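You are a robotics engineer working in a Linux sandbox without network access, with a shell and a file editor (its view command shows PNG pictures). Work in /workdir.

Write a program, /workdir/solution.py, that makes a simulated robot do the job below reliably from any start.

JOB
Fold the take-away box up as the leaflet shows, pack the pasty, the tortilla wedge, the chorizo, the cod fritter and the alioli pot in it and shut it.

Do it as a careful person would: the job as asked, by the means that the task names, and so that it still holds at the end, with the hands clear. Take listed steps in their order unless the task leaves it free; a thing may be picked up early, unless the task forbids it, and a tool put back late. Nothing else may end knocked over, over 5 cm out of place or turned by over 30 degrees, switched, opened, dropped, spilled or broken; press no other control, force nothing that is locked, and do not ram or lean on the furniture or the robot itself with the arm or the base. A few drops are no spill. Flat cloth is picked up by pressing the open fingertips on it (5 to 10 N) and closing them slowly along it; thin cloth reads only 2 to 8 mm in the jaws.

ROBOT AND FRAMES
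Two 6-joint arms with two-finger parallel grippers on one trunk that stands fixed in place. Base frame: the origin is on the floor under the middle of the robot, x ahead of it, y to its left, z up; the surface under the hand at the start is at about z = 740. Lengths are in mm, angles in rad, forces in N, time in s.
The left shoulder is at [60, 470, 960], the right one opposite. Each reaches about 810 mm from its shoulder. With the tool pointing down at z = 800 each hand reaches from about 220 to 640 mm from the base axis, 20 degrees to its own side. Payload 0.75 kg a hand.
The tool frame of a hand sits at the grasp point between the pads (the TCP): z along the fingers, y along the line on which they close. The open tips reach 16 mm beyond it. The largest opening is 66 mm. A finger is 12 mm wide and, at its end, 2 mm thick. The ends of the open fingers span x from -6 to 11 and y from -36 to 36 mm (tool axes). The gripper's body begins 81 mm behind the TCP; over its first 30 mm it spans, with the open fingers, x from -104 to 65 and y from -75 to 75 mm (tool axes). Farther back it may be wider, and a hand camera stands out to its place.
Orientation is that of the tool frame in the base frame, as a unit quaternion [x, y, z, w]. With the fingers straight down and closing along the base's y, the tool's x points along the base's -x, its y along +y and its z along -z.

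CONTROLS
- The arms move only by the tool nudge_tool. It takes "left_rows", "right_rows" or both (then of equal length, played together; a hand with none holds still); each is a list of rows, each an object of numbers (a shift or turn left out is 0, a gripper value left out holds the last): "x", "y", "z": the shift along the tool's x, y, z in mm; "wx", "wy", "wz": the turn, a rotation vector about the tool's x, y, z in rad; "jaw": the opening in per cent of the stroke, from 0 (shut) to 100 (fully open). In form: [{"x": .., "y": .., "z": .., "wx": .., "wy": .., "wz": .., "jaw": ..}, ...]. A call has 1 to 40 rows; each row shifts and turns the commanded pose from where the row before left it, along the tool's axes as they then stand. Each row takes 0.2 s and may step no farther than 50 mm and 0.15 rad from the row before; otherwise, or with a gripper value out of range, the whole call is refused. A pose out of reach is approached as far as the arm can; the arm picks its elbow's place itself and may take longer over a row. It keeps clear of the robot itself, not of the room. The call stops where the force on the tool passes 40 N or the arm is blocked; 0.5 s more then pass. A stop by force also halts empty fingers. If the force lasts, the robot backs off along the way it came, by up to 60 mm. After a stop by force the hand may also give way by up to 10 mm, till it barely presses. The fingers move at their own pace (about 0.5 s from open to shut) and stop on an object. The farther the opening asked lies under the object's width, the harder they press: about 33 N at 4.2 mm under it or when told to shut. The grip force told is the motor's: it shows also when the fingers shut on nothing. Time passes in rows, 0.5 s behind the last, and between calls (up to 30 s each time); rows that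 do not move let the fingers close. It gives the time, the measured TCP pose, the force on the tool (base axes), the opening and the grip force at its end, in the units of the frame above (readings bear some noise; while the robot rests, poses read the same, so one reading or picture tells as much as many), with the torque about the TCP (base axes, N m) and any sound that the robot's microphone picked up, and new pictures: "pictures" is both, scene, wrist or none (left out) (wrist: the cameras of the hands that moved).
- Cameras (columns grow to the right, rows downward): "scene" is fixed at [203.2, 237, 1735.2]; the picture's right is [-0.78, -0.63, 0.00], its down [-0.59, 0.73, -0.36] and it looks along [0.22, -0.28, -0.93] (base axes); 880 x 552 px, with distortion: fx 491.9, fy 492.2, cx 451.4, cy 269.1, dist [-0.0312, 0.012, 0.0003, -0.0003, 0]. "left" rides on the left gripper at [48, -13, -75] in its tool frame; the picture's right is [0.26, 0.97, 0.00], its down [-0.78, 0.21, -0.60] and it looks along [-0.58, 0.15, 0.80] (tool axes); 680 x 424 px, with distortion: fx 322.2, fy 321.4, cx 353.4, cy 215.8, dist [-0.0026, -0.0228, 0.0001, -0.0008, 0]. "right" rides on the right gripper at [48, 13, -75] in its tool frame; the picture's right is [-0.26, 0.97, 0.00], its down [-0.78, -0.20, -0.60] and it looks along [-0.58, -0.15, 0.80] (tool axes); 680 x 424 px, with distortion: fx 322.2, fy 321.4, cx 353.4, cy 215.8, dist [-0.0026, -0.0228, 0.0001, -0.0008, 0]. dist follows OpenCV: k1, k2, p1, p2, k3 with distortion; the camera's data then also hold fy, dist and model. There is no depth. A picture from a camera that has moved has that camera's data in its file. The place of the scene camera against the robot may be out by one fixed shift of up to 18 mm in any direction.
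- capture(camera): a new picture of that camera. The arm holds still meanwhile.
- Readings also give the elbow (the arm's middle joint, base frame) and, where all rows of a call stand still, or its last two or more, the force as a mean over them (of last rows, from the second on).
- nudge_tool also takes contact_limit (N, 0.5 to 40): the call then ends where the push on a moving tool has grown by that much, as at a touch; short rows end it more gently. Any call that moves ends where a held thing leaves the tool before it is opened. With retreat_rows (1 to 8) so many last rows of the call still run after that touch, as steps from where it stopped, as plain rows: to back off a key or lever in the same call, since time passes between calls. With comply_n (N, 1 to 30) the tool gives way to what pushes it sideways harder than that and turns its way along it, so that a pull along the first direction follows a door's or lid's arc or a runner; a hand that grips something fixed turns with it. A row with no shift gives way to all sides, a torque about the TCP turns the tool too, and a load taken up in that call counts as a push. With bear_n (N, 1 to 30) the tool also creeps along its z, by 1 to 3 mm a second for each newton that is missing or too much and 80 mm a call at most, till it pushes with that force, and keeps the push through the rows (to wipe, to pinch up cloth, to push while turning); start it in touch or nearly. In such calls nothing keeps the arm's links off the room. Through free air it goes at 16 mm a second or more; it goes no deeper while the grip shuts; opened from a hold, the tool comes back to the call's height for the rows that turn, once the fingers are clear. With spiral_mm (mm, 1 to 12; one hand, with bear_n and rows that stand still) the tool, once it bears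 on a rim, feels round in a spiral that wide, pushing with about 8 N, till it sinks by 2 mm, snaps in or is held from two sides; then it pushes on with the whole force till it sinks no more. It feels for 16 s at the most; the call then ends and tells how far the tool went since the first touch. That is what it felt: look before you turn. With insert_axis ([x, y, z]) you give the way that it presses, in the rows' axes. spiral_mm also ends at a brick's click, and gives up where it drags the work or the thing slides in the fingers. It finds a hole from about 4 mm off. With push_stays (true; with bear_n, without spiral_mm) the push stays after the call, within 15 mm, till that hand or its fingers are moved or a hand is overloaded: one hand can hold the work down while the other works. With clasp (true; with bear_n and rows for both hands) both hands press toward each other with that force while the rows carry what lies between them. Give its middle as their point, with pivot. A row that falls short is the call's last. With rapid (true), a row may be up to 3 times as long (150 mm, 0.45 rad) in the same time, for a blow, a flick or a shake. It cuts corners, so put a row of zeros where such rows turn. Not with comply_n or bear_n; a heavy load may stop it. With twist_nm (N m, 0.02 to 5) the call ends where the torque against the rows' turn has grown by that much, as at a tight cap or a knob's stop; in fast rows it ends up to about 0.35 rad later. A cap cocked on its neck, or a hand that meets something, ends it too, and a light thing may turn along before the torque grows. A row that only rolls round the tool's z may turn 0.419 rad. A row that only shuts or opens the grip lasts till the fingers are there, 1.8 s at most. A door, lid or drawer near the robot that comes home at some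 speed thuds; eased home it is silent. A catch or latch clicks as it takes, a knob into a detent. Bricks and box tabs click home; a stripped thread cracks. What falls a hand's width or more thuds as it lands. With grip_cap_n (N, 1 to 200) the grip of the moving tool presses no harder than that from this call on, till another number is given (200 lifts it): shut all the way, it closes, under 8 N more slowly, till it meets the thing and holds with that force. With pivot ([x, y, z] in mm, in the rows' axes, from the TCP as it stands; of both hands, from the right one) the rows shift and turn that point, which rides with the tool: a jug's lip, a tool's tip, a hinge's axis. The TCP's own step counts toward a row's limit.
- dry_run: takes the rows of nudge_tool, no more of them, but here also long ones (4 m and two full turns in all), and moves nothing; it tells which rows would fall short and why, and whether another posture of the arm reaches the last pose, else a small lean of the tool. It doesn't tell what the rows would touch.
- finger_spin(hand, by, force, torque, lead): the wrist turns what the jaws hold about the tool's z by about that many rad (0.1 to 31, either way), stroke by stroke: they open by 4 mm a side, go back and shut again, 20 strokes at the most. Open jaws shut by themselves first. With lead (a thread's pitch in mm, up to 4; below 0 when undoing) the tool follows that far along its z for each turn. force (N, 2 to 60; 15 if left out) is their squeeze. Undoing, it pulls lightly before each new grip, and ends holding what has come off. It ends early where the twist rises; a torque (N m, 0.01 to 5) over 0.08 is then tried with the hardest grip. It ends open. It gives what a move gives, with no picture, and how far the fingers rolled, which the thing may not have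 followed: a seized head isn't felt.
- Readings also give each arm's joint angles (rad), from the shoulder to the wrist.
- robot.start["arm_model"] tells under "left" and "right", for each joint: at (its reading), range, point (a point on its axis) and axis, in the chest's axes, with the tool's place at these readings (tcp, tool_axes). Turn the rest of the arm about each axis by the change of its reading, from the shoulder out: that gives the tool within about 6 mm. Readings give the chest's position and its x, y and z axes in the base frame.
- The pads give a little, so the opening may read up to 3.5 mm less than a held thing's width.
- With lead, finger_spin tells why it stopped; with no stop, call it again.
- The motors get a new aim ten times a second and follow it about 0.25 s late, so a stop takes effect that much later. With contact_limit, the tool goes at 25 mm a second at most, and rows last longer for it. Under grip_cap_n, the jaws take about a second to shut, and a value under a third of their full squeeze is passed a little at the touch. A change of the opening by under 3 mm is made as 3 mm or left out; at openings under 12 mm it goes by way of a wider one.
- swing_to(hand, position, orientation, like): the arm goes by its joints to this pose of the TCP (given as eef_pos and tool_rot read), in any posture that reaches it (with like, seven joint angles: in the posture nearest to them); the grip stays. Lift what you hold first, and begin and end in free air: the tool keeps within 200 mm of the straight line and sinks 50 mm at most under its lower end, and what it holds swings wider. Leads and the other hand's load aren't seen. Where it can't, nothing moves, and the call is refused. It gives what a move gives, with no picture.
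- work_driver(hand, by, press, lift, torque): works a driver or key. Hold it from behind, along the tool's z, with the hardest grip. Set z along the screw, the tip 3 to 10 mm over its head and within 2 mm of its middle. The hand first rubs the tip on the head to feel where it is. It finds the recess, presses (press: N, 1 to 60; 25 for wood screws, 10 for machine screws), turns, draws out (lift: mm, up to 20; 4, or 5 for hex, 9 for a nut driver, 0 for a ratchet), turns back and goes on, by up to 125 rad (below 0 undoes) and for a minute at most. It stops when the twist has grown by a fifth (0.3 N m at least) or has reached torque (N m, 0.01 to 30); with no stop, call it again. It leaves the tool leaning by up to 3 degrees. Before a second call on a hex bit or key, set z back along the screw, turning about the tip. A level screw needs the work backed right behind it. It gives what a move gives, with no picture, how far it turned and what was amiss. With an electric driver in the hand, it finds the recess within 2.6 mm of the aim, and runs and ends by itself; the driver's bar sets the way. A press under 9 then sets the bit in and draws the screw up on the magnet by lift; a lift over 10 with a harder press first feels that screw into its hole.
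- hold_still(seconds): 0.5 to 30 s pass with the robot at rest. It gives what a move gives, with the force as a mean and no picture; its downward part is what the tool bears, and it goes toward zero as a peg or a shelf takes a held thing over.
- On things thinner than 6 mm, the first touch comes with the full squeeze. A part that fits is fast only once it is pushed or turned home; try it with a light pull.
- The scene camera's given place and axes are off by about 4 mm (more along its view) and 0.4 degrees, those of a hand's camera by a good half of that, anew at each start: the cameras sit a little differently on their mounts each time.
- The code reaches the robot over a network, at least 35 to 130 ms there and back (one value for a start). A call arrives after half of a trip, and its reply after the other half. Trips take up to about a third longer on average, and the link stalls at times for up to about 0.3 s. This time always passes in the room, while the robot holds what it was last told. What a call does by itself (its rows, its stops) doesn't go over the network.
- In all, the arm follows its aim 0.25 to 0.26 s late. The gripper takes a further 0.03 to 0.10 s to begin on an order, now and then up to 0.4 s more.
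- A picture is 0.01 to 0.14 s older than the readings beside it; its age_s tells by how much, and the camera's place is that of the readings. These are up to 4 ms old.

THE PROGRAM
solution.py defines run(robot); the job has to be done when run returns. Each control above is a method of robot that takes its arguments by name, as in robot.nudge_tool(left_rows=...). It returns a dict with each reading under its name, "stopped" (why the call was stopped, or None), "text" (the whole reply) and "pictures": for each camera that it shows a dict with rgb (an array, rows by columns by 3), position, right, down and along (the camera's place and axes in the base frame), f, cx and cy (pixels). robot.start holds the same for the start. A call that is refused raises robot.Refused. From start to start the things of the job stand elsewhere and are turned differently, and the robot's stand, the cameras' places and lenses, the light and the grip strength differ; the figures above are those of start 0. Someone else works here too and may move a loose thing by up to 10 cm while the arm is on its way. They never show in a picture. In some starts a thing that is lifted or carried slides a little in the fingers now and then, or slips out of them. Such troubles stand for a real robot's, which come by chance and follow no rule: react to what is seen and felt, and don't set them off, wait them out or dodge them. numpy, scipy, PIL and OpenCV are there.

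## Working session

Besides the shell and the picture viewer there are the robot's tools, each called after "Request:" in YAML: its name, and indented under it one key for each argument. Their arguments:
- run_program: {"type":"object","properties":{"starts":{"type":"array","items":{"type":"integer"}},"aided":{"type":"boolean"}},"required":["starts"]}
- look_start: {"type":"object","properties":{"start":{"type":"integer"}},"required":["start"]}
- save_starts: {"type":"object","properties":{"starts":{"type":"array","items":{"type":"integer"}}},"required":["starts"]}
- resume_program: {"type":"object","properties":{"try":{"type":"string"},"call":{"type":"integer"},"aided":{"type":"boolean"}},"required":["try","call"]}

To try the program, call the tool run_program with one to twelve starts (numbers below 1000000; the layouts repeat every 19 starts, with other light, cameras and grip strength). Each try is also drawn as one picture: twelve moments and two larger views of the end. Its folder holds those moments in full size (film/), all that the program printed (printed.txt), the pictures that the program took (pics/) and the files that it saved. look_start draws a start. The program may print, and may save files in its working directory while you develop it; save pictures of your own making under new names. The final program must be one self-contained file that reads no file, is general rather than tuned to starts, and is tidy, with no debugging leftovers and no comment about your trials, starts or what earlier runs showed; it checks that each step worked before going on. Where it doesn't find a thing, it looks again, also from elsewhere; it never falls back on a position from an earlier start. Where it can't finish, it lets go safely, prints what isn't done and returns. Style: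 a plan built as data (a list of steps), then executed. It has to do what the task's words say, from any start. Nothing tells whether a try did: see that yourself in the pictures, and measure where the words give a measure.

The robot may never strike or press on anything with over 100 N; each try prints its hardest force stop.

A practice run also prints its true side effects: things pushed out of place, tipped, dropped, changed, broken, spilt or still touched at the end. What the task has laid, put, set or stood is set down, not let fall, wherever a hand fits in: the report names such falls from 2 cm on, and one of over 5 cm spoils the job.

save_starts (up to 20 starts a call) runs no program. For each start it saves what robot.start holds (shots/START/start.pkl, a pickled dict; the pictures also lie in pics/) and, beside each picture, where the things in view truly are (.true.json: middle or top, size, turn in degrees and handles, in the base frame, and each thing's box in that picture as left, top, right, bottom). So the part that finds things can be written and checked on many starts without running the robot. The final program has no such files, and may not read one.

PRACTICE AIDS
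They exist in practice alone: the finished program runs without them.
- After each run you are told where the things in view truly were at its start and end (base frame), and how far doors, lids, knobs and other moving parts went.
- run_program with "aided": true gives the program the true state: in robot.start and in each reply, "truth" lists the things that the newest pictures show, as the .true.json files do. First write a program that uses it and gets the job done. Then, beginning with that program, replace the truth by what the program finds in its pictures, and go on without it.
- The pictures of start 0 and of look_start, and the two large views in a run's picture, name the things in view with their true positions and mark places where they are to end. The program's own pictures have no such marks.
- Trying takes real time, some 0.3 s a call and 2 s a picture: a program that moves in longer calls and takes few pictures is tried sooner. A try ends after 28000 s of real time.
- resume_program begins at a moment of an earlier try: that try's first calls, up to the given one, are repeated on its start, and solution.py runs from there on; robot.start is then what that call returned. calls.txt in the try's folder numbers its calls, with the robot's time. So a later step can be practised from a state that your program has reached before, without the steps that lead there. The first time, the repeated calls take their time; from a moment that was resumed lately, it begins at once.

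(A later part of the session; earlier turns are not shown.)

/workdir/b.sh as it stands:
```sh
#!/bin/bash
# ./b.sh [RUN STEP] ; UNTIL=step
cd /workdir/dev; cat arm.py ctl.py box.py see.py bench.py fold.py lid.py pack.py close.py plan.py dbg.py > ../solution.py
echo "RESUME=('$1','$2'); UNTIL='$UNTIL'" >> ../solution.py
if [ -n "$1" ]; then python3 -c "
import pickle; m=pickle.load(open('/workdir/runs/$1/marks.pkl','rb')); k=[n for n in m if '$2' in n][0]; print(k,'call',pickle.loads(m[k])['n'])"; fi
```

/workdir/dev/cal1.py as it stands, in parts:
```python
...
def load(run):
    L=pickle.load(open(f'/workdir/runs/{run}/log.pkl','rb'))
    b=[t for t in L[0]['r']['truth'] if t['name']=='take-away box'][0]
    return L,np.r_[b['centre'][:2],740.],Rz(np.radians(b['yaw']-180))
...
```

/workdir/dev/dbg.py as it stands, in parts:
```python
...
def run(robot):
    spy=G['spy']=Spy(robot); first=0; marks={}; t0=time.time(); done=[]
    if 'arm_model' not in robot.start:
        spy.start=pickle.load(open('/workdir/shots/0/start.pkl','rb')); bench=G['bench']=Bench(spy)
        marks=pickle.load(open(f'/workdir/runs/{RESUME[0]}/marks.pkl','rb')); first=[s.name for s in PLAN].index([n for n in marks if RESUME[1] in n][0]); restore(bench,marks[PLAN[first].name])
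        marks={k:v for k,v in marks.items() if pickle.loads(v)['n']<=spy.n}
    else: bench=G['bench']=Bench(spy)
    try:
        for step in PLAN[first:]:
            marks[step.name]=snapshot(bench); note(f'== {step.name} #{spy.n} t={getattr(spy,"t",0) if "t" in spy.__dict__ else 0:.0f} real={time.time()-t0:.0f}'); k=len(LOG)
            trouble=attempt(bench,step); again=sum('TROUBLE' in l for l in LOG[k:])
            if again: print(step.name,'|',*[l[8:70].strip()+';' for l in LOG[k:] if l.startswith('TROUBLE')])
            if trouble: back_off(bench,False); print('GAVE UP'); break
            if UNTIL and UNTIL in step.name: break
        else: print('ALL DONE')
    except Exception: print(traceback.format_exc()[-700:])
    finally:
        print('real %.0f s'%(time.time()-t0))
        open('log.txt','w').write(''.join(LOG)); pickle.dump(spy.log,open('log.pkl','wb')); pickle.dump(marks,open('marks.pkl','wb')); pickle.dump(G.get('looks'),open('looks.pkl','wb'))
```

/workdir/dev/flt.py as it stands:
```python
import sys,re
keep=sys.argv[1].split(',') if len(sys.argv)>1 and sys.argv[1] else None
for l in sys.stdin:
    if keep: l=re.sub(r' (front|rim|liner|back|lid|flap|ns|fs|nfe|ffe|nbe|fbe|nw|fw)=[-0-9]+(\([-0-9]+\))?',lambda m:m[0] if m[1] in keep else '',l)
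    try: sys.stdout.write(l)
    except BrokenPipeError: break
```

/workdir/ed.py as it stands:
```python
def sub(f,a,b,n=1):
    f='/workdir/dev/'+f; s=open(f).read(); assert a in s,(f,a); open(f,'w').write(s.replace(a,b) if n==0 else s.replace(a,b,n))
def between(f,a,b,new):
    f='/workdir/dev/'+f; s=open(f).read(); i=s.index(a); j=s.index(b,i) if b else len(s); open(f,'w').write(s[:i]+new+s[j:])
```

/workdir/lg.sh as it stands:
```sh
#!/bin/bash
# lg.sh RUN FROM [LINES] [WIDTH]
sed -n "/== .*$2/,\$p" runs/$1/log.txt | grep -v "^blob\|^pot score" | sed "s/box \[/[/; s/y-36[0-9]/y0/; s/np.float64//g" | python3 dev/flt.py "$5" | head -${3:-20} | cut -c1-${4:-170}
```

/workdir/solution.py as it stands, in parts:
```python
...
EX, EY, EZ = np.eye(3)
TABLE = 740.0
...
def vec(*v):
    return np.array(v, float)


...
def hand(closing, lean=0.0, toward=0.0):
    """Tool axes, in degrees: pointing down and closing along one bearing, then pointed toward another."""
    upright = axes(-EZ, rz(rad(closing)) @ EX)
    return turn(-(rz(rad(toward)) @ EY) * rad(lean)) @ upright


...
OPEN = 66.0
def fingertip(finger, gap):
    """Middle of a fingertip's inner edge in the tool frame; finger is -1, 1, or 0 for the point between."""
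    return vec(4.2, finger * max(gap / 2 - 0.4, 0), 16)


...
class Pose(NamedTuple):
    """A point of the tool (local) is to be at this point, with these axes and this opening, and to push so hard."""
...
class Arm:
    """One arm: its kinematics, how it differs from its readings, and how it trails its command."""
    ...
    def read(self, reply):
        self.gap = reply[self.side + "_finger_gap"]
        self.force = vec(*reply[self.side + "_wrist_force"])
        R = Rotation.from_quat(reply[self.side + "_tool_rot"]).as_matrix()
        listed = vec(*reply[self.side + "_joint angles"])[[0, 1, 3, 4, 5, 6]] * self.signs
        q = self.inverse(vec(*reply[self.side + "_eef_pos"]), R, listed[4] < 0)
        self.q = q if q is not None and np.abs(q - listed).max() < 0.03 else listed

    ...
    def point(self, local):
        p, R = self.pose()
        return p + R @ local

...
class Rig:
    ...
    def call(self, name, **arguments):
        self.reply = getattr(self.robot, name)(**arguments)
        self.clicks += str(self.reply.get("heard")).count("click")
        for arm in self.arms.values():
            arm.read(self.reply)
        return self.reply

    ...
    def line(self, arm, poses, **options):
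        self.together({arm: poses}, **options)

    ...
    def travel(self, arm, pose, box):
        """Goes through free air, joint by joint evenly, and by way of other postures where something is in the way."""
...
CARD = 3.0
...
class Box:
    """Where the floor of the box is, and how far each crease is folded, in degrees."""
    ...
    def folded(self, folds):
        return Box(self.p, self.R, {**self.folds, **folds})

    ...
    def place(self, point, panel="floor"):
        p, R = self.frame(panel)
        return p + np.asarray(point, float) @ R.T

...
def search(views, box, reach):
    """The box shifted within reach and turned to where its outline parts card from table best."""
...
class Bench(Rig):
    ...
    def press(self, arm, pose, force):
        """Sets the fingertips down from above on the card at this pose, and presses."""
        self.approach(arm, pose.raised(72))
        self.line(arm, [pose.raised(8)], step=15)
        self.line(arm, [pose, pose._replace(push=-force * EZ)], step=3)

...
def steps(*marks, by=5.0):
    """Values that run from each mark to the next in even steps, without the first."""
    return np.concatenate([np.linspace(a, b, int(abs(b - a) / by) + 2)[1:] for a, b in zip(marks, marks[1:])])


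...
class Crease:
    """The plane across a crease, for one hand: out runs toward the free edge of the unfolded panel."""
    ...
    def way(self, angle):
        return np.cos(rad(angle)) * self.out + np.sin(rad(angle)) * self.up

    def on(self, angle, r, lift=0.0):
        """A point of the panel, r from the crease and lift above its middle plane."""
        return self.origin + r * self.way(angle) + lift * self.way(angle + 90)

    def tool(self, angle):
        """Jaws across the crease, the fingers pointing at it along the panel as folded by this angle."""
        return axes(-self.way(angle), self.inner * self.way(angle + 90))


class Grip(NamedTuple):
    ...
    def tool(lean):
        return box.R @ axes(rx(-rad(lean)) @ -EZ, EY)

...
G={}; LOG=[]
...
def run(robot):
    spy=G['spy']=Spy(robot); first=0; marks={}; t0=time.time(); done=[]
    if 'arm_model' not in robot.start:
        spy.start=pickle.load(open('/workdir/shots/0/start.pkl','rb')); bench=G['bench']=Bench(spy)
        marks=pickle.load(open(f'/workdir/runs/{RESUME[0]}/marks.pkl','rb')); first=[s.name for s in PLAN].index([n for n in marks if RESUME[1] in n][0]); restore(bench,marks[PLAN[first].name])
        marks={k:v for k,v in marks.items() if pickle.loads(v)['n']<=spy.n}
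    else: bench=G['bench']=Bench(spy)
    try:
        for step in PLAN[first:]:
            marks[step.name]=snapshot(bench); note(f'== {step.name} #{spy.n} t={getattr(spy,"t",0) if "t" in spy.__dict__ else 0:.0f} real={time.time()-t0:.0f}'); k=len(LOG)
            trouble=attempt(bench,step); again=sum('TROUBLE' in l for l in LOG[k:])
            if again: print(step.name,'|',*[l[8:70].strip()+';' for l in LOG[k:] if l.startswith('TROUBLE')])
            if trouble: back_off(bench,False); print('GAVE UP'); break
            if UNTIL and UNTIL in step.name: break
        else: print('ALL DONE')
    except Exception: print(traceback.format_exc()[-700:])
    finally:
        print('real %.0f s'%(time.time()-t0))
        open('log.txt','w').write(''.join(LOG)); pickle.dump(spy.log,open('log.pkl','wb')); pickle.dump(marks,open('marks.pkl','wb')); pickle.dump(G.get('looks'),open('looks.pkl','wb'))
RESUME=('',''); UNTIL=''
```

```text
truly, at the start (base frame, mm): take-away box middle [505.0, 225.0, 741.0], turned 166.0 degrees; pasty middle [328.0, -305.0, 754.0], turned -86.0 degrees; take-away box inside top [504.0, 224.0, 743.0], turned 166.0 degrees; tortilla wedge middle [390.0, -305.0, 757.0], turned -90.0 degrees; chorizo middle [452.0, -305.0, 756.0], turned -96.0 degrees; cod fritter middle [510.0, -305.0, 758.0], turned -82.0 degrees; alioli pot middle [572.0, -305.0, 759.0], turned -90.0 degrees; black order tray middle [450.0, -305.0, 746.0], turned -90.0 degrees; take-away box right lid wing middle [335.0, 11.0, 741.0], turned to 0.0 degrees (shut 90.0, open 0.0); take-away box lid flap middle [414.0, -126.0, 741.0], turned to 0.0 degrees (shut 90.0, open 0.0); take-away box right back ear middle [357.0, 134.0, 741.0], turned to 0.0 degrees (shut 90.0,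 open 0.0); take-away box lid middle [443.0, -13.0, 741.0], turned to 0.0 degrees (shut 90.0, open 0.0); take-away box back wall middle [473.0, 103.0, 741.0], turned to -0.0 degrees (shut 90.0, open 0.0); take-away box right side middle [388.0, 255.0, 741.0], turned to 0.0 degrees (shut 90.0, open 0.0); take-away box left lid wing middle [550.0, -44.0, 741.0], turned to 0.0 degrees (shut 90.0, open 0.0); take-away box left back ear middle [590.0, 74.0, 741.0], turned to 0.0 degrees (shut 90.0, open 0.0)
truly, at the end (base frame, mm): take-away box middle [505.0, 225.0, 741.0], turned 166.0 degrees; pasty middle [328.0, -305.0, 754.0], turned -86.0 degrees; take-away box inside top [504.0, 224.0, 743.0], turned 166.0 degrees; tortilla wedge middle [390.0, -305.0, 757.0], turned -90.0 degrees; chorizo middle [452.0, -305.0, 756.0], turned -96.0 degrees; cod fritter middle [510.0, -305.0, 758.0], turned -82.0 degrees; alioli pot middle [572.0, -305.0, 759.0], turned -90.0 degrees; black order tray middle [450.0, -305.0, 746.0], turned -90.0 degrees; take-away box right lid wing middle [335.0, 11.0, 741.0], turned to 0.0 degrees (shut 90.0, open 0.0); take-away box lid flap middle [414.0, -126.0, 741.0], turned to 0.0 degrees (shut 90.0, open 0.0); take-away box right back ear middle [357.0, 134.0, 741.0], turned to 0.0 degrees (shut 90.0, open 0.0); take-away box lid middle [443.0, -13.0, 741.0], turned to 0.0 degrees (shut 90.0, open 0.0); take-away box back wall middle [473.0, 103.0, 741.0], turned to -0.0 degrees (shut 90.0, open 0.0); take-away box right side middle [388.0, 255.0, 741.0], turned to 0.0 degrees (shut 90.0, open 0.0); take-away box left lid wing middle [550.0, -44.0, 741.0], turned to 0.0 degrees (shut 90.0, open 0.0); take-away box left back ear middle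 [590.0, 74.0, 741.0], turned to 0.0 degrees (shut 90.0, open 0.0)
truly, parts that move: take-away box right lid wing turns from 90 (shut) to 0 (open) degrees: 0 at the start, 0 to 0 on the way, 0 at the end; take-away box lid flap turns from 90 (shut) to 0 (open) degrees: 0 at the start, 0 to 0 on the way, 0 at the end; take-away box right back ear turns from 90 (shut) to 0 (open) degrees: 0 at the start, 0 to 0 on the way, 0 at the end; take-away box lid turns from 90 (shut) to 0 (open) degrees: 0 at the start, 0 to 0 on the way, 0 at the end; take-away box back wall turns from 90 (shut) to 0 (open) degrees: -0 at the start, -0 to -0 on the way, -0 at the end; take-away box right side turns from 90 (shut) to 0 (open) degrees: 0 at the start, 0 to 0 on the way, 0 at the end; take-away box left lid wing turns from 90 (shut) to 0 (open) degrees: 0 at the start, 0 to 0 on the way, 0 at the end; take-away box left back ear turns from 90 (shut) to 0 (open) degrees: 0 at the start, 0 to 0 on the way, 0 at the end
pt(bench,step); again=sum('TROUBLE' in l for l in LOG[k:])
  File "solution.py", line 1730, in attempt
    step.do(bench, *step.given)
    ~~~~~~~^^^^^^^^^^^^^^^^^^^^
  File "solution.py", line 871, in find_blank
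    view = bench.overview()
  File "solution.py", line 836, in overview
    return View(self.call("capture", camera="scene")["pictures"]["scene"], self.scene, self.white["scene"])
                ~~~~~~~~~^^^^^^^^^^^^^^^^^^^^^^^^^^^
  File "solution.py", line 282, in call
    arm.read(self.reply)
    ~~~~~~~~^^^^^^^^^^^^
  File "solution.py", line 136, in read
    self.gap = reply[self.side + "_finger_gap"]
               ~~~~~^^^^^^^^^^^^^^^^^^^^^^^^^^^
KeyError: 'left_finger_gap'

real 3 s

start 11: the program ran to its end; ended at 2 s after 3 calls; force stops 0; side effects: none; picture: runs/080_start11/film.png
truly, at the start (base frame, mm): take-away box middle [477.0, 214.0, 741.0], turned 169.0 degrees; pasty middle [328.0, -305.0, 754.0], turned -86.0 degrees; take-away box inside top [476.0, 212.0, 743.0], turned 169.0 degrees; tortilla wedge middle [390.0, -305.0, 757.0], turned -90.0 degrees; chorizo middle [452.0, -305.0, 756.0], turned -96.0 degrees; cod fritter middle [510.0, -305.0, 758.0], turned -82.0 degrees; alioli pot middle [572.0, -305.0, 759.0], turned -90.0 degrees; take-away box right lid wing middle [320.0, -10.0, 741.0], turned to 0.0 degrees (shut 90.0, open 0.0); take-away box right back ear middle [334.0, 114.0, 741.0], turned to 0.0 degrees (shut 90.0, open 0.0); take-away box lid middle [429.0, -28.0, 741.0], turned to 0.0 degrees (shut 90.0, open 0.0); take-away box back wall middle [452.0, 90.0, 741.0], turned to -0.0 degrees (shut 90.0, open 0.0); black order tray middle [450.0, -305.0, 746.0], turned -90.0 degrees; take-away box right side middle [358.0, 237.0, 741.0], turned to 0.0 degrees (shut 90.0, open 0.0); take-away box lid flap middle [407.0, -142.0, 741.0], turned to 0.0 degrees (shut 90.0, open 0.0); take-away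 box left lid wing middle [537.0, -52.0, 741.0], turned to 0.0 degrees (shut 90.0, open 0.0); take-away box left back ear middle [571.0, 68.0, 741.0], turned to 0.0 degrees (shut 90.0, open 0.0)
truly, at the end (base frame, mm): take-away box middle [477.0, 214.0, 741.0], turned 169.0 degrees; pasty middle [328.0, -305.0, 754.0], turned -86.0 degrees; take-away box inside top [476.0, 212.0, 743.0], turned 169.0 degrees; tortilla wedge middle [390.0, -305.0, 757.0], turned -90.0 degrees; chorizo middle [452.0, -305.0, 756.0], turned -96.0 degrees; cod fritter middle [510.0, -305.0, 758.0], turned -82.0 degrees; alioli pot middle [572.0, -305.0, 759.0], turned -90.0 degrees; take-away box right lid wing middle [320.0, -10.0, 741.0], turned to 0.0 degrees (shut 90.0, open 0.0); take-away box right back ear middle [334.0, 114.0, 741.0], turned to 0.0 degrees (shut 90.0, open 0.0); take-away box lid middle [429.0, -28.0, 741.0], turned to 0.0 degrees (shut 90.0, open 0.0); take-away box back wall middle [452.0, 90.0, 741.0], turned to -0.0 degrees (shut 90.0, open 0.0); black order tray middle [450.0, -305.0, 746.0], turned -90.0 degrees; take-away box right side middle [358.0, 237.0, 741.0], turned to 0.0 degrees (shut 90.0, open 0.0); take-away box lid flap middle [407.0, -142.0, 741.0], turned to 0.0 degrees (shut 90.0, open 0.0); take-away box left lid wing middle [537.0, -52.0, 741.0], turned to 0.0 degrees (shut 90.0, open 0.0); take-away box left back ear middle [571.0, 68.0, 741.0], turned to 0.0 degrees (shut 90.0, open 0.0)
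truly, parts that move: take-away box right lid wing turns from 90 (shut) to 0 (open) degrees: 0 at the start, 0 to 0 on the way, 0 at the end; take-away box right back ear turns from 90 (shut) to 0 (open) degrees: 0 at the start, 0 to 0 on the way, 0 at the end; take-away box lid turns from 90 (shut) to 0 (open) degrees: 0 at the start, 0 to 0 on the way, 0 at the end; take-away box back wall turns from 90 (shut) to 0 (open) degrees: -0 at the start, -0 to -0 on the way, -0 at the end; take-away box right side turns from 90 (shut) to 0 (open) degrees: 0 at the start, 0 to 0 on the way, 0 at the end; take-away box lid flap turns from 90 (shut) to 0 (open) degrees: 0 at the start, 0 to 0 on the way, 0 at the end; take-away box left lid wing turns from 90 (shut) to 0 (open) degrees: 0 at the start, 0 to 0 on the way, 0 at the end; take-away box left back ear turns from 90 (shut) to 0 (open) degrees: 0 at the start, 0 to 0 on the way, 0 at the end
pt(bench,step); again=sum('TROUBLE' in l for l in LOG[k:])
  File "solution.py", line 1730, in attempt
    step.do(bench, *step.given)
    ~~~~~~~^^^^^^^^^^^^^^^^^^^^
  File "solution.py", line 871, in find_blank
    view = bench.overview()
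  File "solution.py", line 836, in overview
    return View(self.call("capture", camera="scene")["pictures"]["scene"], self.scene, self.white["scene"])
                ~~~~~~~~~^^^^^^^^^^^^^^^^^^^^^^^^^^^
  File "solution.py", line 282, in call
    arm.read(self.reply)
    ~~~~~~~~^^^^^^^^^^^^
  File "solution.py", line 136, in read
    self.gap = reply[self.side + "_finger_gap"]
               ~~~~~^^^^^^^^^^^^^^^^^^^^^^^^^^^
KeyError: 'left_finger_gap'

real 3 s
```

```bash
cd /workdir && python3 - <<'E'
from ed import *
sub('bench.py','self.call("capture", camera="scene")','self.robot.capture(camera="scene")')
E
./b.sh && python3 -m pyflakes solution.py 2>&1 | head
```

```text
python3.13: No module named pyflakes
```

Request:
run_program:
  starts: [7,11,15]
  aided: true

```text
start 7: the program ran to its end; ended at 1197 s after 411 calls; force stops 0; side effects: none; picture: runs/081_start7/film.png
truly, at the start (base frame, mm): take-away box middle [505.0, 225.0, 741.0], turned 166.0 degrees; pasty middle [328.0, -305.0, 754.0], turned -86.0 degrees; take-away box inside top [504.0, 224.0, 743.0], turned 166.0 degrees; tortilla wedge middle [390.0, -305.0, 757.0], turned -90.0 degrees; chorizo middle [452.0, -305.0, 756.0], turned -96.0 degrees; cod fritter middle [510.0, -305.0, 758.0], turned -82.0 degrees; alioli pot middle [572.0, -305.0, 759.0], turned -90.0 degrees; black order tray middle [450.0, -305.0, 746.0], turned -90.0 degrees; take-away box right lid wing middle [335.0, 11.0, 741.0], turned to 0.0 degrees (shut 90.0, open 0.0); take-away box lid flap middle [414.0, -126.0, 741.0], turned to 0.0 degrees (shut 90.0, open 0.0); take-away box right back ear middle [357.0, 134.0, 741.0], turned to 0.0 degrees (shut 90.0, open 0.0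); take-away box lid middle [443.0, -13.0, 741.0], turned to 0.0 degrees (shut 90.0, open 0.0); take-away box back wall middle [473.0, 103.0, 741.0], turned to -0.0 degrees (shut 90.0, open 0.0); take-away box right side middle [388.0, 255.0, 741.0], turned to 0.0 degrees (shut 90.0, open 0.0); take-away box left lid wing middle [550.0, -44.0, 741.0], turned to 0.0 degrees (shut 90.0, open 0.0); take-away box left back ear middle [590.0, 74.0, 741.0], turned to 0.0 degrees (shut 90.0, open 0.0)
truly, at the end (base frame, mm): take-away box middle [366.0, 10.0, 741.0], turned -3.0 degrees; take-away box inside top [366.0, 11.0, 743.0], turned -3.0 degrees; black order tray middle [452.0, -305.0, 746.0], turned -90.0 degrees; take-away box back wall middle [371.0, 112.0, 766.0], turned to 89.0 degrees (shut 90.0, open 0.0); take-away box lid middle [366.0, 16.0, 786.0], turned to 93.0 degrees (shut 90.0, open 0.0); take-away box left lid wing middle [275.0, 17.0, 767.0], turned to 92.1 degrees (shut 90.0, open 0.0); take-away box left side middle [269.0, 14.0, 766.0], turned to 89.4 degrees (shut 90.0, open 0.0); take-away box right lid wing middle [457.0, 9.0, 767.0], turned to 93.4 degrees (shut 90.0, open 0.0); take-away box right side middle [463.0, 5.0, 766.0], turned to 89.4 degrees (shut 90.0, open 0.0); take-away box wall top middle [362.0, -89.0, 790.0], turned to 88.2 degrees (shut 90.0, open 0.0); take-away box lid flap middle [362.0, -81.0, 763.0], turned to 87.0 degrees (shut 90.0, open 0.0); take-away box inner wall middle [362.0, -85.0, 766.0], turned to 90.9 degrees (shut 90.0, open 0.0); take-away box front wall middle [361.0, -92.0, 766.0], turned to 89.4 degrees (shut 90.0, open 0.0)
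truly, parts that move: take-away box right lid wing turns from 90 (shut) to 0 (open) degrees: 0 at the start, 0 to 158 on the way, 93.4 at the end; take-away box lid flap turns from 90 (shut) to 0 (open) degrees: 0 at the start, -9.5 to 136.6 on the way, 87 at the end; take-away box right back ear turns from 90 (shut) to 0 (open) degrees: 0 at the start, -8.4 to 151.5 on the way, 89.5 at the end; take-away box lid turns from 90 (shut) to 0 (open) degrees: 0 at the start, 0 to 93 on the way, 93 at the end; take-away box back wall turns from 90 (shut) to 0 (open) degrees: -0 at the start, -0.4 to 90.5 on the way, 89 at the end; take-away box right side turns from 90 (shut) to 0 (open) degrees: 0 at the start, 0 to 139.9 on the way, 89.4 at the end; take-away box left lid wing turns from 90 (shut) to 0 (open) degrees: 0 at the start, 0 to 159.9 on the way, 92.1 at the end; take-away box left back ear turns from 90 (shut) to 0 (open) degrees: 0 at the start, -1 to 146.1 on the way, 89.5 at the end
ALL DONE
real 1957 s

start 11: the program ran to its end; ended at 1164 s after 403 calls; force stops 0; side effects: none; picture: runs/081_start11/film.png
truly, at the start (base frame, mm): take-away box middle [477.0, 214.0, 741.0], turned 169.0 degrees; pasty middle [328.0, -305.0, 754.0], turned -86.0 degrees; take-away box inside top [476.0, 212.0, 743.0], turned 169.0 degrees; tortilla wedge middle [390.0, -305.0, 757.0], turned -90.0 degrees; chorizo middle [452.0, -305.0, 756.0], turned -96.0 degrees; cod fritter middle [510.0, -305.0, 758.0], turned -82.0 degrees; alioli pot middle [572.0, -305.0, 759.0], turned -90.0 degrees; take-away box right lid wing middle [320.0, -10.0, 741.0], turned to 0.0 degrees (shut 90.0, open 0.0); take-away box right back ear middle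 [334.0, 114.0, 741.0], turned to 0.0 degrees (shut 90.0, open 0.0); take-away box lid middle [429.0, -28.0, 741.0], turned to 0.0 degrees (shut 90.0, open 0.0); take-away box back wall middle [452.0, 90.0, 741.0], turned to -0.0 degrees (shut 90.0, open 0.0); black order tray middle [450.0, -305.0, 746.0], turned -90.0 degrees; take-away box right side middle [358.0, 237.0, 741.0], turned to 0.0 degrees (shut 90.0, open 0.0); take-away box lid flap middle [407.0, -142.0, 741.0], turned to 0.0 degrees (shut 90.0, open 0.0); take-away box left lid wing middle [537.0, -52.0, 741.0], turned to 0.0 degrees (shut 90.0, open 0.0); take-away box left back ear middle [571.0, 68.0, 741.0], turned to 0.0 degrees (shut 90.0, open 0.0)
truly, at the end (base frame, mm): take-away box inside top [378.0, 15.0, 743.0], turned -4.0 degrees; black order tray middle [444.0, -306.0, 746.0], turned -90.0 degrees; take-away box back wall middle [384.0, 116.0, 766.0], turned to 88.2 degrees (shut 90.0, open 0.0); take-away box lid middle [378.0, 20.0, 786.0], turned to 93.8 degrees (shut 90.0, open 0.0); take-away box left lid wing middle [286.0, 23.0, 767.0], turned to 88.7 degrees (shut 90.0, open 0.0); take-away box left side middle [281.0, 20.0, 766.0], turned to 89.5 degrees (shut 90.0, open 0.0); take-away box right lid wing middle [471.0, 12.0, 767.0], turned to 87.8 degrees (shut 90.0, open 0.0); take-away box right side middle [474.0, 7.0, 766.0], turned to 89.5 degrees (shut 90.0, open 0.0); take-away box wall top middle [372.0, -85.0, 790.0], turned to 81.3 degrees (shut 90.0, open 0.0); take-away box inner wall middle [372.0, -81.0, 767.0], turned to 97.7 degrees (shut 90.0, open 0.0); take-away box front wall middle [372.0, -88.0, 766.0], turned to 89.5 degrees (shut 90.0, open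 0.0)
truly, parts that move: take-away box right lid wing turns from 90 (shut) to 0 (open) degrees: 0 at the start, 0 to 157.9 on the way, 87.8 at the end; take-away box right back ear turns from 90 (shut) to 0 (open) degrees: 0 at the start, -6.4 to 148.4 on the way, 89.9 at the end; take-away box lid turns from 90 (shut) to 0 (open) degrees: 0 at the start, 0 to 93.8 on the way, 93.8 at the end; take-away box back wall turns from 90 (shut) to 0 (open) degrees: -0 at the start, -0.2 to 89.1 on the way, 88.2 at the end; take-away box right side turns from 90 (shut) to 0 (open) degrees: 0 at the start, 0 to 138.7 on the way, 89.5 at the end; take-away box lid flap turns from 90 (shut) to 0 (open) degrees: 0 at the start, -9.9 to 135.6 on the way, 86.1 at the end; take-away box left lid wing turns from 90 (shut) to 0 (open) degrees: 0 at the start, 0 to 158.9 on the way, 88.7 at the end; take-away box left back ear turns from 90 (shut) to 0 (open) degrees: 0 at the start, -1 to 146.5 on the way, 89.5 at the end
ALL DONE
real 1898 s

start 15: the program ran to its end; ended at 537 s after 211 calls; force stops 0; side effects: none; picture: runs/081_start15/film.png
truly, at the start (base frame, mm): take-away box middle [536.0, 232.0, 741.0], turned 171.0 degrees; pasty middle [378.0, -305.0, 754.0], turned -86.0 degrees; take-away box inside top [536.0, 230.0, 743.0], turned 171.0 degrees; tortilla wedge middle [440.0, -305.0, 757.0], turned -90.0 degrees; chorizo middle [502.0, -305.0, 756.0], turned -96.0 degrees; cod fritter middle [560.0, -305.0, 758.0], turned -82.0 degrees; alioli pot middle [622.0, -305.0, 759.0], turned -90.0 degrees; black order tray middle [500.0, -305.0, 746.0], turned -90.0 degrees; take-away box right back ear middle [398.0, 126.0, 741.0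], turned to 0.0 degrees (shut 90.0, open 0.0); take-away box right lid wing middle [389.0, 1.0, 741.0], turned to 0.0 degrees (shut 90.0, open 0.0); take-away box lid flap middle [482.0, -127.0, 741.0], turned to 0.0 degrees (shut 90.0, open 0.0); take-away box lid middle [499.0, -12.0, 741.0], turned to 0.0 degrees (shut 90.0, open 0.0); take-away box back wall middle [517.0, 107.0, 741.0], turned to -0.0 degrees (shut 90.0, open 0.0); take-away box right side middle [417.0, 249.0, 741.0], turned to 0.0 degrees (shut 90.0, open 0.0); take-away box left lid wing middle [608.0, -32.0, 741.0], turned to 0.0 degrees (shut 90.0, open 0.0); take-away box left back ear middle [636.0, 90.0, 741.0], turned to 0.0 degrees (shut 90.0, open 0.0)
truly, at the end (base frame, mm): take-away box middle [420.0, 353.0, 742.0], turned -180.0 degrees; pasty middle [378.0, -305.0, 754.0], turned -86.0 degrees; take-away box inside top [420.0, 351.0, 743.0], turned -180.0 degrees; tortilla wedge middle [440.0, -305.0, 757.0], turned -90.0 degrees; chorizo middle [502.0, -305.0, 756.0], turned -96.0 degrees; cod fritter middle [560.0, -305.0, 758.0], turned -82.0 degrees; alioli pot middle [622.0, -305.0, 759.0], turned -90.0 degrees; take-away box back wall middle [421.0, 227.0, 742.0], turned to -0.0 degrees (shut 90.0, open 0.0); take-away box right back ear middle [301.0, 227.0, 742.0], turned to 0.0 degrees (shut 90.0, open 0.0); take-away box lid flap middle [423.0, -8.0, 767.0], turned to 1.3 degrees (shut 90.0, open 0.0); take-away box right side middle [300.0, 352.0, 742.0], turned to 0.0 degrees (shut 90.0, open 0.0); take-away box left back ear middle [542.0, 229.0, 742.0], turned to 0.0 degrees (shut 90.0, open 0.0); take-away box lid middle [422.0, 108.0, 753.0], turned to 6.7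 degrees (shut 90.0, open 0.0); take-away box left side middle [541.0, 354.0, 742.0], turned to 0.0 degrees (shut 90.0, open 0.0); take-away box right lid wing middle [311.0, 104.0, 753.0], turned to 0.0 degrees (shut 90.0, open 0.0); take-away box left lid wing middle [533.0, 105.0, 753.0], turned to 0.0 degrees (shut 90.0, open 0.0)
truly, parts that move: take-away box right back ear turns from 90 (shut) to 0 (open) degrees: 0 at the start, 0 to 0 on the way, 0 at the end; take-away box right lid wing turns from 90 (shut) to 0 (open) degrees: 0 at the start, 0 to 0 on the way, 0 at the end; take-away box lid flap turns from 90 (shut) to 0 (open) degrees: 0 at the start, -2.2 to 2.3 on the way, 1.3 at the end; take-away box lid turns from 90 (shut) to 0 (open) degrees: 0 at the start, 0 to 32.7 on the way, 6.7 at the end; take-away box back wall turns from 90 (shut) to 0 (open) degrees: -0 at the start, -0.1 to -0 on the way, -0 at the end; take-away box right side turns from 90 (shut) to 0 (open) degrees: 0 at the start, 0 to 0 on the way, 0 at the end; take-away box left lid wing turns from 90 (shut) to 0 (open) degrees: 0 at the start, 0 to 0.1 on the way, 0 at the end; take-away box left back ear turns from 90 (shut) to 0 (open) degrees: 0 at the start, 0 to 0 on the way, 0 at the end
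take hold of the flap | the finger slips off the flap; the finger slips off the flap; the finger slips off the flap; the finger slips off the flap;
GAVE UP
real 786 s
```

```bash
cd /workdir && for s in 15 7 11; do ./lg.sh 081_start$s "take hold" 100 170 lid,flap | sed '/== fold/q' | grep "against\|raised" | sed 's/ | gap 6[0-9.]*//; s/gf 0//; s/y-[0-9]* t0//' | head -8 | cut -c1-100; echo; done; grep -h "approach" runs/081*/log.txt | sed 's/.*approach//' | tr '\n' ' '
```

```text
  against #79 [419, 338, 741]   F [ -6 -19  -1]  err [1 0 4]
  raised #80 [419, 339, 741]   F [ 2  3 -4]  err [-18  15  -2]
  against #84 [419, 341, 741]   F [ -1 -14  -1]  err [0 2 6]
  raised #85 [420, 342, 741]   F [ 0  1 -6]  err [-22  18  -3]
  against #89 [420, 342, 741]   F [ -5 -14  -2]  err [-3  3  3]
  raised #90 [420, 342, 741]   F [ 2  2 -6]  err [-15  13  -1]
  against #113 [420, 343, 741]   F [ -7 -21  -1]  err [1 0 4]
  raised #114 [420, 344, 741]  flap=2 lid=31 F [ 1  0 -6]  err [-13  11  -4]

  against #87 [391, 334, 741]   F [ -5 -17   0]  err [1 0 2]
  raised #88 [392, 336, 741]  flap=5 lid=27 F [ -2 -10   0]  err [ 2  0 -1]

  against #76 [396, 335, 741]   F [ -9 -23   1]  err [3 0 4]
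  raised #77 [396, 336, 741]  flap=4 lid=28 F [ 0 -8 -2]  err [ 3  1 -1]

 229/0  185/0  207/0  184/5  209/0  243/1  241/0  165/0  155/0  156/0  157/0  239/0  212/0  158/0  218/2  199/0  205/0  247/0 Exception ignored on flushing sys.stdout:
BrokenPipeError: [Errno 32] Broken pipe
```

```bash
cd /workdir/dev && cat > v8.py <<'E'
import pickle,sys,numpy as np
ns={}; exec(open('/workdir/solution.py').read(),ns); globals().update(ns)
for run in sys.argv[1:]:
    D=f'/workdir/runs/{run}/'; log=pickle.load(open(D+'log.pkl','rb')); m=pickle.loads(pickle.load(open(D+'marks.pkl','rb'))['take hold of the flap'])
    arm=Arm.__new__(Arm); arm.__dict__.update(m['arms']['right']); looks=pickle.load(open(D+'looks.pkl','rb'))
    txt=open(D+'log.txt').read(); import re
    n=int(re.search(r'raised #(\d+)',txt)[1]); lk=[l for l in looks if l[0]<n][-1]; box=Box(lk[4],lk[5]); out=[]
    for i in range(n-(4 if 'against' in txt else 3),n):
        name,k,r=log[i]; arm.read(r); t=(arm.point(fingertip(-1,OPEN))-box.p)@box.R
        out.append('y%.1f z%.1f F%s'%(t[1]+382.5,t[2],np.round(arm.force).astype(int)))
    print(run,' | '.join(out[:-1]),'OK' if abs(arm.force[1])>4 else 'slip', np.round(arm.errors[:6]*1000).astype(int),arm.errors[6:9])
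E
python3 v8.py 081_start{15,7,11} 079_start{0,1,16,2,3,7,11,12} 078_start5
```

```text
081_start15 y-9.5 z8.7 F[1 2 2] | y-6.6 z1.5 F[ 2  2 17] | y2.0 z4.4 F[ -6 -19  -1] slip [ -8   0   0  36 -17  33] [-0.6 -5.8  2.2]
081_start7 y-8.3 z7.9 F[1 0 2] | y-5.4 z1.4 F[-3 -4 21] | y1.9 z2.6 F[ -5 -17   0] OK [  6   8  -7 -12  28  43] [13.6  0.5  1.8]
081_start11 y-7.7 z9.1 F[1 1 3] | y-4.8 z1.0 F[ 4  5 18] | y2.3 z4.1 F[ -9 -23   1] OK [  9   1 -10 -23 -13 -30] [-2.3 -1.4 -0.5]
079_start0 y-10.0 z5.4 F[-4 -4  3] | y-5.9 z2.2 F[ 4  4 22] OK [-9 -1  6 23 -1 42] [ 3.  -3.6  2.5]
079_start1 y-9.8 z8.3 F[ 0 -1  3] | y-6.1 z1.3 F[ 5  6 20] OK [ 18   2  -6 -39 -17 -30] [-8.1  0.2 -0.5]
079_start16 y-9.5 z8.5 F[1 1 3] | y-7.5 z1.3 F[-3 -3 22] OK [ 12   2   3 -17   9 -27] [6.6 2.5 1.8]
079_start2 y-11.1 z5.8 F[ 0 -3  3] | y-6.4 z2.0 F[ 3  2 25] OK [-25  -2  -2  87   7  91] [ 3.1 -3.4  1. ]
079_start3 y-10.2 z9.0 F[1 2 3] | y-8.3 z1.7 F[ 0  0 21] OK [-6  4 -6 24  9 21] [-0.3  0.9  1.4]
079_start7 y-9.2 z7.3 F[0 1 4] | y-6.8 z1.0 F[ 4  6 21] OK [  5   5  -5 -12  28  43] [12.7  1.   0.5]
079_start11 y-9.9 z10.3 F[1 1 3] | y-7.8 z1.0 F[ 3  4 20] slip [ 10   2 -10 -23 -14 -29] [-2.7 -1.3  0.2]
079_start12 y-9.8 z7.5 F[1 2 3] | y-7.2 z0.6 F[ 7  8 17] OK [  1  -4  -5  14 -11  89] [ 1.2  0.2 -2.2]
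078_start5 y-9.0 z7.9 F[1 1 2] | y-5.8 z1.6 F[ 0  0 20] OK [-13  -5   3  45  -5  13] [-0.8 -2.7  0.8]
```

```bash
cd /workdir && cat > dev/e12.py <<'E'

def lift_lid(bench, x=-20):
    left, right, box = bench.left, bench.right, bench.box; spy=G['spy']
    spot = box.place((x, -125, CARD))
    bench.press(left, Pose(spot, box.R @ hand(180, 33, -90), vec(-0.6, 0, 16), OPEN), 22)
    crease, length = Crease(box.folded({"back": 0}), "lid", 1, (x, 0, 0)), 233
    y0=spy.box['centre'][1]
    for T,push,d0,d1,fast in TRIALS:
        dy=spy.box['centre'][1]-y0
        def tip(angle, back=-2, lift=-1.0, down=0, push=0):
            return Pose(crease.on(angle, length + back-dy, lift), crease.tool(T - angle / 3), fingertip(-1, OPEN), OPEN, -down * EZ - push * crease.way(angle))
        out=[]
        def rec():
            t=(right.point(fingertip(-1,OPEN))-box.p)@box.R; a=spy.ang; end=Box(box.p,box.R,{k:a.get(k,0) for k in('back','lid','flap')}).place((0,-382.5,0),'flap')[2]-TABLE
            out.append('x%.0f z%.1f-%.1f F%s'%(t[0]-x,t[2],end,np.round(right.force).astype(int)))
        bench.travel(right, tip(0, 10, 40), box) if not G.get('there') else None; G['there']=1
        bench.line(right, [tip(0, 8, 8)], step=15)
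        bench.line(right, [tip(0, 7), tip(0, 7, down=d0)], step=3); rec()
        bench.line(right, [tip(0, down=d0)] + [tip(0, down=d, push=push) for d in np.linspace(d0,d1,4)], step=12); rec()
        bench.line(right, [tip(0, down=d, push=push) for d in np.linspace(d1,0,2 if fast else 5)[1:]] + [tip(a, push=push) for a in (steps(0,12,by=3) if fast else np.r_[steps(0, 3, by=1), steps(3, 12, by=2.5)])], step=14); rec()
        bench.call('hold_still',seconds=2); rec()
        print((T,push,d0,d1,fast),' | '.join(out).replace('  ',' '))
        bench.line(right, [tip(a,push=push) for a in (9,6,3)]+[tip(3),tip(3, 14), tip(0, 14, 30)])
    raise SystemExit
TRIALS=[(77,19,14,8,0),(77,19,16,16,0),(77,19,16,16,1),(77,12,14,10,0),(85,19,16,14,0),(85,14,14,12,1),(68,19,16,14,0),(68,14,14,12,1),(77,19,24,24,0),(90,19,16,14,0)]
E
./b.sh 081_start15 "take hold" && cat dev/e12.py >> solution.py && sed -i 's/except Exception: print(traceback/except SystemExit: pass\n    except Exception: print(traceback/' solution.py
```

```text
take hold of the flap call 60
```

Request:
resume_program:
  try: "081_start15"
  call: 60
  aided: true

```text
start 15: the program crashed; ended at 201 s after 0 calls; force stops 0; side effects: none; picture: runs/082_start15/film.png
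truly, at the start (base frame, mm): take-away box middle [536.0, 232.0, 741.0], turned 171.0 degrees; pasty middle [378.0, -305.0, 754.0], turned -86.0 degrees; take-away box inside top [536.0, 230.0, 743.0], turned 171.0 degrees; tortilla wedge middle [440.0, -305.0, 757.0], turned -90.0 degrees; chorizo middle [502.0, -305.0, 756.0], turned -96.0 degrees; cod fritter middle [560.0, -305.0, 758.0], turned -82.0 degrees; alioli pot middle [622.0, -305.0, 759.0], turned -90.0 degrees; black order tray middle [500.0, -305.0, 746.0], turned -90.0 degrees; take-away box right back ear middle [398.0, 126.0, 741.0], turned to 0.0 degrees (shut 90.0, open 0.0); take-away box right lid wing middle [389.0, 1.0, 741.0], turned to 0.0 degrees (shut 90.0, open 0.0); take-away box lid flap middle [482.0, -127.0, 741.0], turned to 0.0 degrees (shut 90.0, open 0.0); take-away box lid middle [499.0, -12.0, 741.0], turned to 0.0 degrees (shut 90.0, open 0.0); take-away box back wall middle [517.0, 107.0, 741.0], turned to -0.0 degrees (shut 90.0, open 0.0); take-away box right side middle [417.0, 249.0, 741.0], turned to 0.0 degrees (shut 90.0, open 0.0); take-away box left lid wing middle [608.0, -32.0, 741.0], turned to 0.0 degrees (shut 90.0, open 0.0); take-away box left back ear middle [636.0, 90.0, 741.0], turned to 0.0 degrees (shut 90.0, open 0.0)
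truly, at the end (base frame, mm): take-away box middle [536.0, 232.0, 741.0], turned 171.0 degrees; pasty middle [378.0, -305.0, 754.0], turned -86.0 degrees; take-away box inside top [536.0, 230.0, 743.0], turned 171.0 degrees; tortilla wedge middle [440.0, -305.0, 757.0], turned -90.0 degrees; chorizo middle [502.0, -305.0, 756.0], turned -96.0 degrees; cod fritter middle [560.0, -305.0, 758.0], turned -82.0 degrees; alioli pot middle [622.0, -305.0, 759.0], turned -90.0 degrees; take-away box back wall middle [517.0, 107.0, 741.0], turned to -0.0 degrees (shut 90.0, open 0.0); take-away box left back ear middle [636.0, 90.0, 741.0], turned to 0.0 degrees (shut 90.0, open 0.0); take-away box right back ear middle [398.0, 126.0, 741.0], turned to 0.0 degrees (shut 90.0, open 0.0); take-away box left side middle [655.0, 214.0, 741.0], turned to 0.0 degrees (shut 90.0, open 0.0); take-away box right side middle [417.0, 249.0, 741.0], turned to 0.0 degrees (shut 90.0, open 0.0); black order tray middle [500.0, -305.0, 746.0], turned -90.0 degrees; take-away box lid middle [499.0, -12.0, 741.0], turned to 0.0 degrees (shut 90.0, open 0.0); take-away box left lid wing middle [608.0, -32.0, 741.0], turned to 0.0 degrees (shut 90.0, open 0.0); take-away box right lid wing middle [389.0, 1.0, 741.0], turned to 0.0 degrees (shut 90.0, open 0.0)
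truly, parts that move: take-away box right back ear turns from 90 (shut) to 0 (open) degrees: 0 at the start, 0 to 0 on the way, 0 at the end; take-away box right lid wing turns from 90 (shut) to 0 (open) degrees: 0 at the start, 0 to 0 on the way, 0 at the end; take-away box lid flap turns from 90 (shut) to 0 (open) degrees: 0 at the start, 0 to 0 on the way, 0 at the end; take-away box lid turns from 90 (shut) to 0 (open) degrees: 0 at the start, 0 to 0 on the way, 0 at the end; take-away box back wall turns from 90 (shut) to 0 (open) degrees: -0 at the start, -0 to -0 on the way, -0 at the end; take-away box right side turns from 90 (shut) to 0 (open) degrees: 0 at the start, 0 to 0 on the way, 0 at the end; take-away box left lid wing turns from 90 (shut) to 0 (open) degrees: 0 at the start, 0 to 0 on the way, 0 at the end; take-away box left back ear turns from 90 (shut) to 0 (open) degrees: 0 at the start, 0 to 0 on the way, 0 at the end
Traceback (most recent call last):
  File "solution.py", line 1794, in run
    else: bench=G['bench']=Bench(spy)
                           ~~~~~^^^^^
  File "solution.py", line 784, in __init__
    super().__init__(robot)
    ~~~~~~~~~~~~~~~~^^^^^^^
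  File "solution.py", line 272, in __init__
    self.arms = {side: Arm(side, robot.start) for side in ("left", "right")}
                       ~~~^^^^^^^^^^^^^^^^^^^
  File "solution.py", line 132, in __init__
    (p, R), (lens, view) = self.forward(self.q), camera_place(reply["pictures"][side])
                                                              ~~~~~~~~~~~~~~~~~^^^^^^
KeyError: 'left'
```

```bash
cd /workdir && python3 - <<'E'
from ed import *
sub('dbg.py',"if 'arm_model' not in robot.start:","if RESUME[0]:")
sub('dbg.py',"    except Exception: print(traceback","    except SystemExit: pass\n    except Exception: print(traceback")
E
./b.sh 081_start15 "take hold" && cat dev/e12.py >> solution.py; sed -n 58,62p runs/081_start15/calls.txt | cut -c1-100
```

```text
take hold of the flap call 60
58 193.7 s nudge_tool
59 194.5 s nudge_tool
60 201.0 s nudge_tool
61 201.8 s nudge_tool
62 202.5 s nudge_tool
```

Request:
resume_program:
  try: "081_start15"
  call: 60
  aided: true

```text
start 15: the program ran to its end; ended at 706 s after 256 calls; force stops 2, the hardest at 40 N; side effects: none; picture: runs/083_start15/film.png
truly, at the start (base frame, mm): take-away box middle [536.0, 232.0, 741.0], turned 171.0 degrees; pasty middle [378.0, -305.0, 754.0], turned -86.0 degrees; take-away box inside top [536.0, 230.0, 743.0], turned 171.0 degrees; tortilla wedge middle [440.0, -305.0, 757.0], turned -90.0 degrees; chorizo middle [502.0, -305.0, 756.0], turned -96.0 degrees; cod fritter middle [560.0, -305.0, 758.0], turned -82.0 degrees; alioli pot middle [622.0, -305.0, 759.0], turned -90.0 degrees; black order tray middle [500.0, -305.0, 746.0], turned -90.0 degrees; take-away box right back ear middle [398.0, 126.0, 741.0], turned to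 0.0 degrees (shut 90.0, open 0.0); take-away box right lid wing middle [389.0, 1.0, 741.0], turned to 0.0 degrees (shut 90.0, open 0.0); take-away box lid flap middle [482.0, -127.0, 741.0], turned to 0.0 degrees (shut 90.0, open 0.0); take-away box lid middle [499.0, -12.0, 741.0], turned to 0.0 degrees (shut 90.0, open 0.0); take-away box back wall middle [517.0, 107.0, 741.0], turned to -0.0 degrees (shut 90.0, open 0.0); take-away box right side middle [417.0, 249.0, 741.0], turned to 0.0 degrees (shut 90.0, open 0.0); take-away box left lid wing middle [608.0, -32.0, 741.0], turned to 0.0 degrees (shut 90.0, open 0.0); take-away box left back ear middle [636.0, 90.0, 741.0], turned to 0.0 degrees (shut 90.0, open 0.0)
truly, at the end (base frame, mm): take-away box middle [411.0, 380.0, 742.0], turned -178.0 degrees; pasty middle [378.0, -305.0, 754.0], turned -86.0 degrees; take-away box inside top [411.0, 379.0, 743.0], turned -178.0 degrees; tortilla wedge middle [440.0, -305.0, 757.0], turned -90.0 degrees; chorizo middle [502.0, -305.0, 756.0], turned -96.0 degrees; cod fritter middle [560.0, -305.0, 758.0], turned -82.0 degrees; alioli pot middle [622.0, -305.0, 759.0], turned -90.0 degrees; take-away box back wall middle [415.0, 255.0, 742.0], turned to -0.0 degrees (shut 90.0, open 0.0); take-away box lid flap middle [423.0, 18.0, 742.0], turned to 0.7 degrees (shut 90.0, open 0.0); take-away box right back ear middle [295.0, 251.0, 742.0], turned to 0.0 degrees (shut 90.0, open 0.0); take-away box lid middle [419.0, 134.0, 741.0], turned to 0.0 degrees (shut 90.0, open 0.0); take-away box right side middle [290.0, 377.0, 742.0], turned to 0.0 degrees (shut 90.0, open 0.0); take-away box left back ear middle [535.0, 259.0, 742.0], turned to 0.0 degrees (shut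 90.0, open 0.0); take-away box right lid wing middle [308.0, 127.0, 742.0], turned to 0.0 degrees (shut 90.0, open 0.0); take-away box left side middle [532.0, 384.0, 742.0], turned to 0.0 degrees (shut 90.0, open 0.0); take-away box left lid wing middle [530.0, 135.0, 742.0], turned to 0.0 degrees (shut 90.0, open 0.0)
truly, parts that move: take-away box right back ear turns from 90 (shut) to 0 (open) degrees: 0 at the start, 0 to 0 on the way, 0 at the end; take-away box right lid wing turns from 90 (shut) to 0 (open) degrees: 0 at the start, 0 to 0 on the way, 0 at the end; take-away box lid flap turns from 90 (shut) to 0 (open) degrees: 0 at the start, -1.1 to 2.3 on the way, 0.7 at the end; take-away box lid turns from 90 (shut) to 0 (open) degrees: 0 at the start, 0 to 11.8 on the way, 0 at the end; take-away box back wall turns from 90 (shut) to 0 (open) degrees: -0 at the start, -0 to -0 on the way, -0 at the end; take-away box right side turns from 90 (shut) to 0 (open) degrees: 0 at the start, 0 to 0 on the way, 0 at the end; take-away box left lid wing turns from 90 (shut) to 0 (open) degrees: 0 at the start, 0 to 0 on the way, 0 at the end; take-away box left back ear turns from 90 (shut) to 0 (open) degrees: 0 at the start, 0 to 0 on the way, 0 at the end
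 F[ 0 0 18] | x-0 z2.3-0.9 F[-12 -26  4] | x-0 z40.3-39.7 F[ 6 -4 -4] | x0 z41.4-40.5 F[ 3 -4 -5]
(77, 19, 14, 8, 0) x4 z1.6-0.3 F[ 2 2 19] | x3 z4.5-2.3 F[ -4 -19 -1] | x5 z49.9-48.1 F[11 4 -3] | x4 z50.8-48.9 F[11 3 -3]
(77, 19, 16, 16, 0) x0 z1.6-0.8 F[ 1 2 22] | x1 z2.0-0.8 F[ -4 -19  2] | x3 z47.2-46.2 F[ 9 0 -4] | x3 z47.9-46.8 F[ 8 -1 -4]
(77, 19, 16, 16, 1) x0 z1.5-0.4 F[ 5 6 20] | x1 z1.6-0.5 F[ -4 -19  3] | x2 z45.6-44.8 F[ 7 -3 -4] | x2 z46.8-45.6 F[ 5 -2 -4]
(77, 12, 14, 10, 0) x1 z1.5-0.3 F[ 3 4 21] | x2 z2.6-1.4 F[ -4 -16  1] | x3 z43.3-42.2 F[ 6 0 -5] | x3 z45.0-43.9 F[ 7 2 -4]
(77, 19, 14, 8, 0) x1 z1.5--0.1 F[ 4 6 19] | x2 z3.2-1.1 F[ 0 -13 -2] | x3 z49.6-47.9 F[10 2 -4] | x3 z50.7-48.7 F[11 4 -4]
(77, 19, 16, 16, 0) x1 z1.6-0.9 F[ 1 -1 23] | x0 z1.8-0.7 F[ -4 -19  3] | x2 z47.4-46.3 F[11 3 -3] | x2 z48.0-47.0 F[10 4 -3]
(77, 19, 16, 16, 1) x0 z1.6-0.5 F[ 2 1 21] | x-1 z1.9-0.4 F[-10 -26  3] | x1 z45.5-44.2 F[10 3 -4] | x1 z46.9-45.6 F[12 4 -4]
(77, 12, 14, 10, 0) x1 z1.6-0.7 F[ 2 0 18] | x1 z3.4-2.3 F[ -7 -17  0] | x2 z44.3-43.4 F[ 9 4 -4] | x1 z45.2-44.2 F[ 7 2 -4]
(85, 19, 16, 14, 0) x-1 z1.0-0.5 F[-2 -5 21] | x-0 z3.0-2.4 F[-11 -29  1] | x1 z45.1-44.4 F[13 7 -2] | x1 z46.2-45.4 F[11 6 -3]
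(85, 14, 14, 12, 1) x0 z1.0-0.1 F[ 6 8 19] | x1 z2.1-1.3 F[ 0 -9 2] | x1 z45.8-45.0 F[12 10 -3] | x1 z46.6-45.8 F[ 9 3 -2]
(68, 19, 16, 14, 0) x0 z1.7-0.6 F[-4 -5 21] | x-1 z2.2-0.2 F[-10 -24  2] | x0 z43.0-41.5 F[ 9 -1 -4] | x0 z44.2-42.4 F[ 8 -2 -4]
(68, 14, 14, 12, 1) x-1 z1.8-0.8 F[ 1 1 19] | x-1 z2.6-1.0 F[ -7 -18  2] | x-1 z42.2-40.6 F[ 9 2 -3] | x-1 z42.9-41.5 F[ 8 1 -4]
(77, 19, 24, 24, 0) x-1 z1.4-0.7 F[-4 -6 28] | x-1 z1.5-0.5 F[ -7 -22 10] | x-1 z43.9-42.9 F[ 9 1 -4] | x-1 z44.6-43.9 F[ 8 1 -3]
(77, 19, 14, 8, 0) x0 z1.6-0.0 F[ 6 6 19] | x1 z5.2-2.8 F[ 2 -10 -1] | x1 z49.4-47.1 F[10 4 -4] | x1 z50.1-47.9 F[10 2 -4]
(77, 19, 16, 16, 0) x-1 z1.5-0.8 F[ 4 4 22] | x-1 z1.9-0.9 F[ -4 -19  3] | x1 z46.9-45.6 F[ 9 1 -5] | x1 z48.4-47.4 F[ 9 2 -3]
(77, 19, 16, 16, 1) x-0 z1.4-0.5 F[ 3 4 22] | x-1 z1.6-0.1 F[ -8 -25  2] | x1 z46.0-45.2 F[12 5 -3] | x1 z47.0-45.8 F[12 4 -3]
(77, 12, 14, 10, 0) x0 z1.5-0.6 F[ 4 5 20] | x2 z3.1-1.8 F[ 1 -9 1] | x2 z43.2-42.4 F[11 6 -3] | x2 z44.1-43.0 F[ 9 4 -5]
take hold of the flap | stopped in row 12 (right hand): the force on the tool passed i; stopped in row 11 (right hand): the force on the tool passed i; the right hand can't reach [389.  25. 756.]; the right hand can't reach [401.  30. 759.];
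GAVE UP
real 752 s
```

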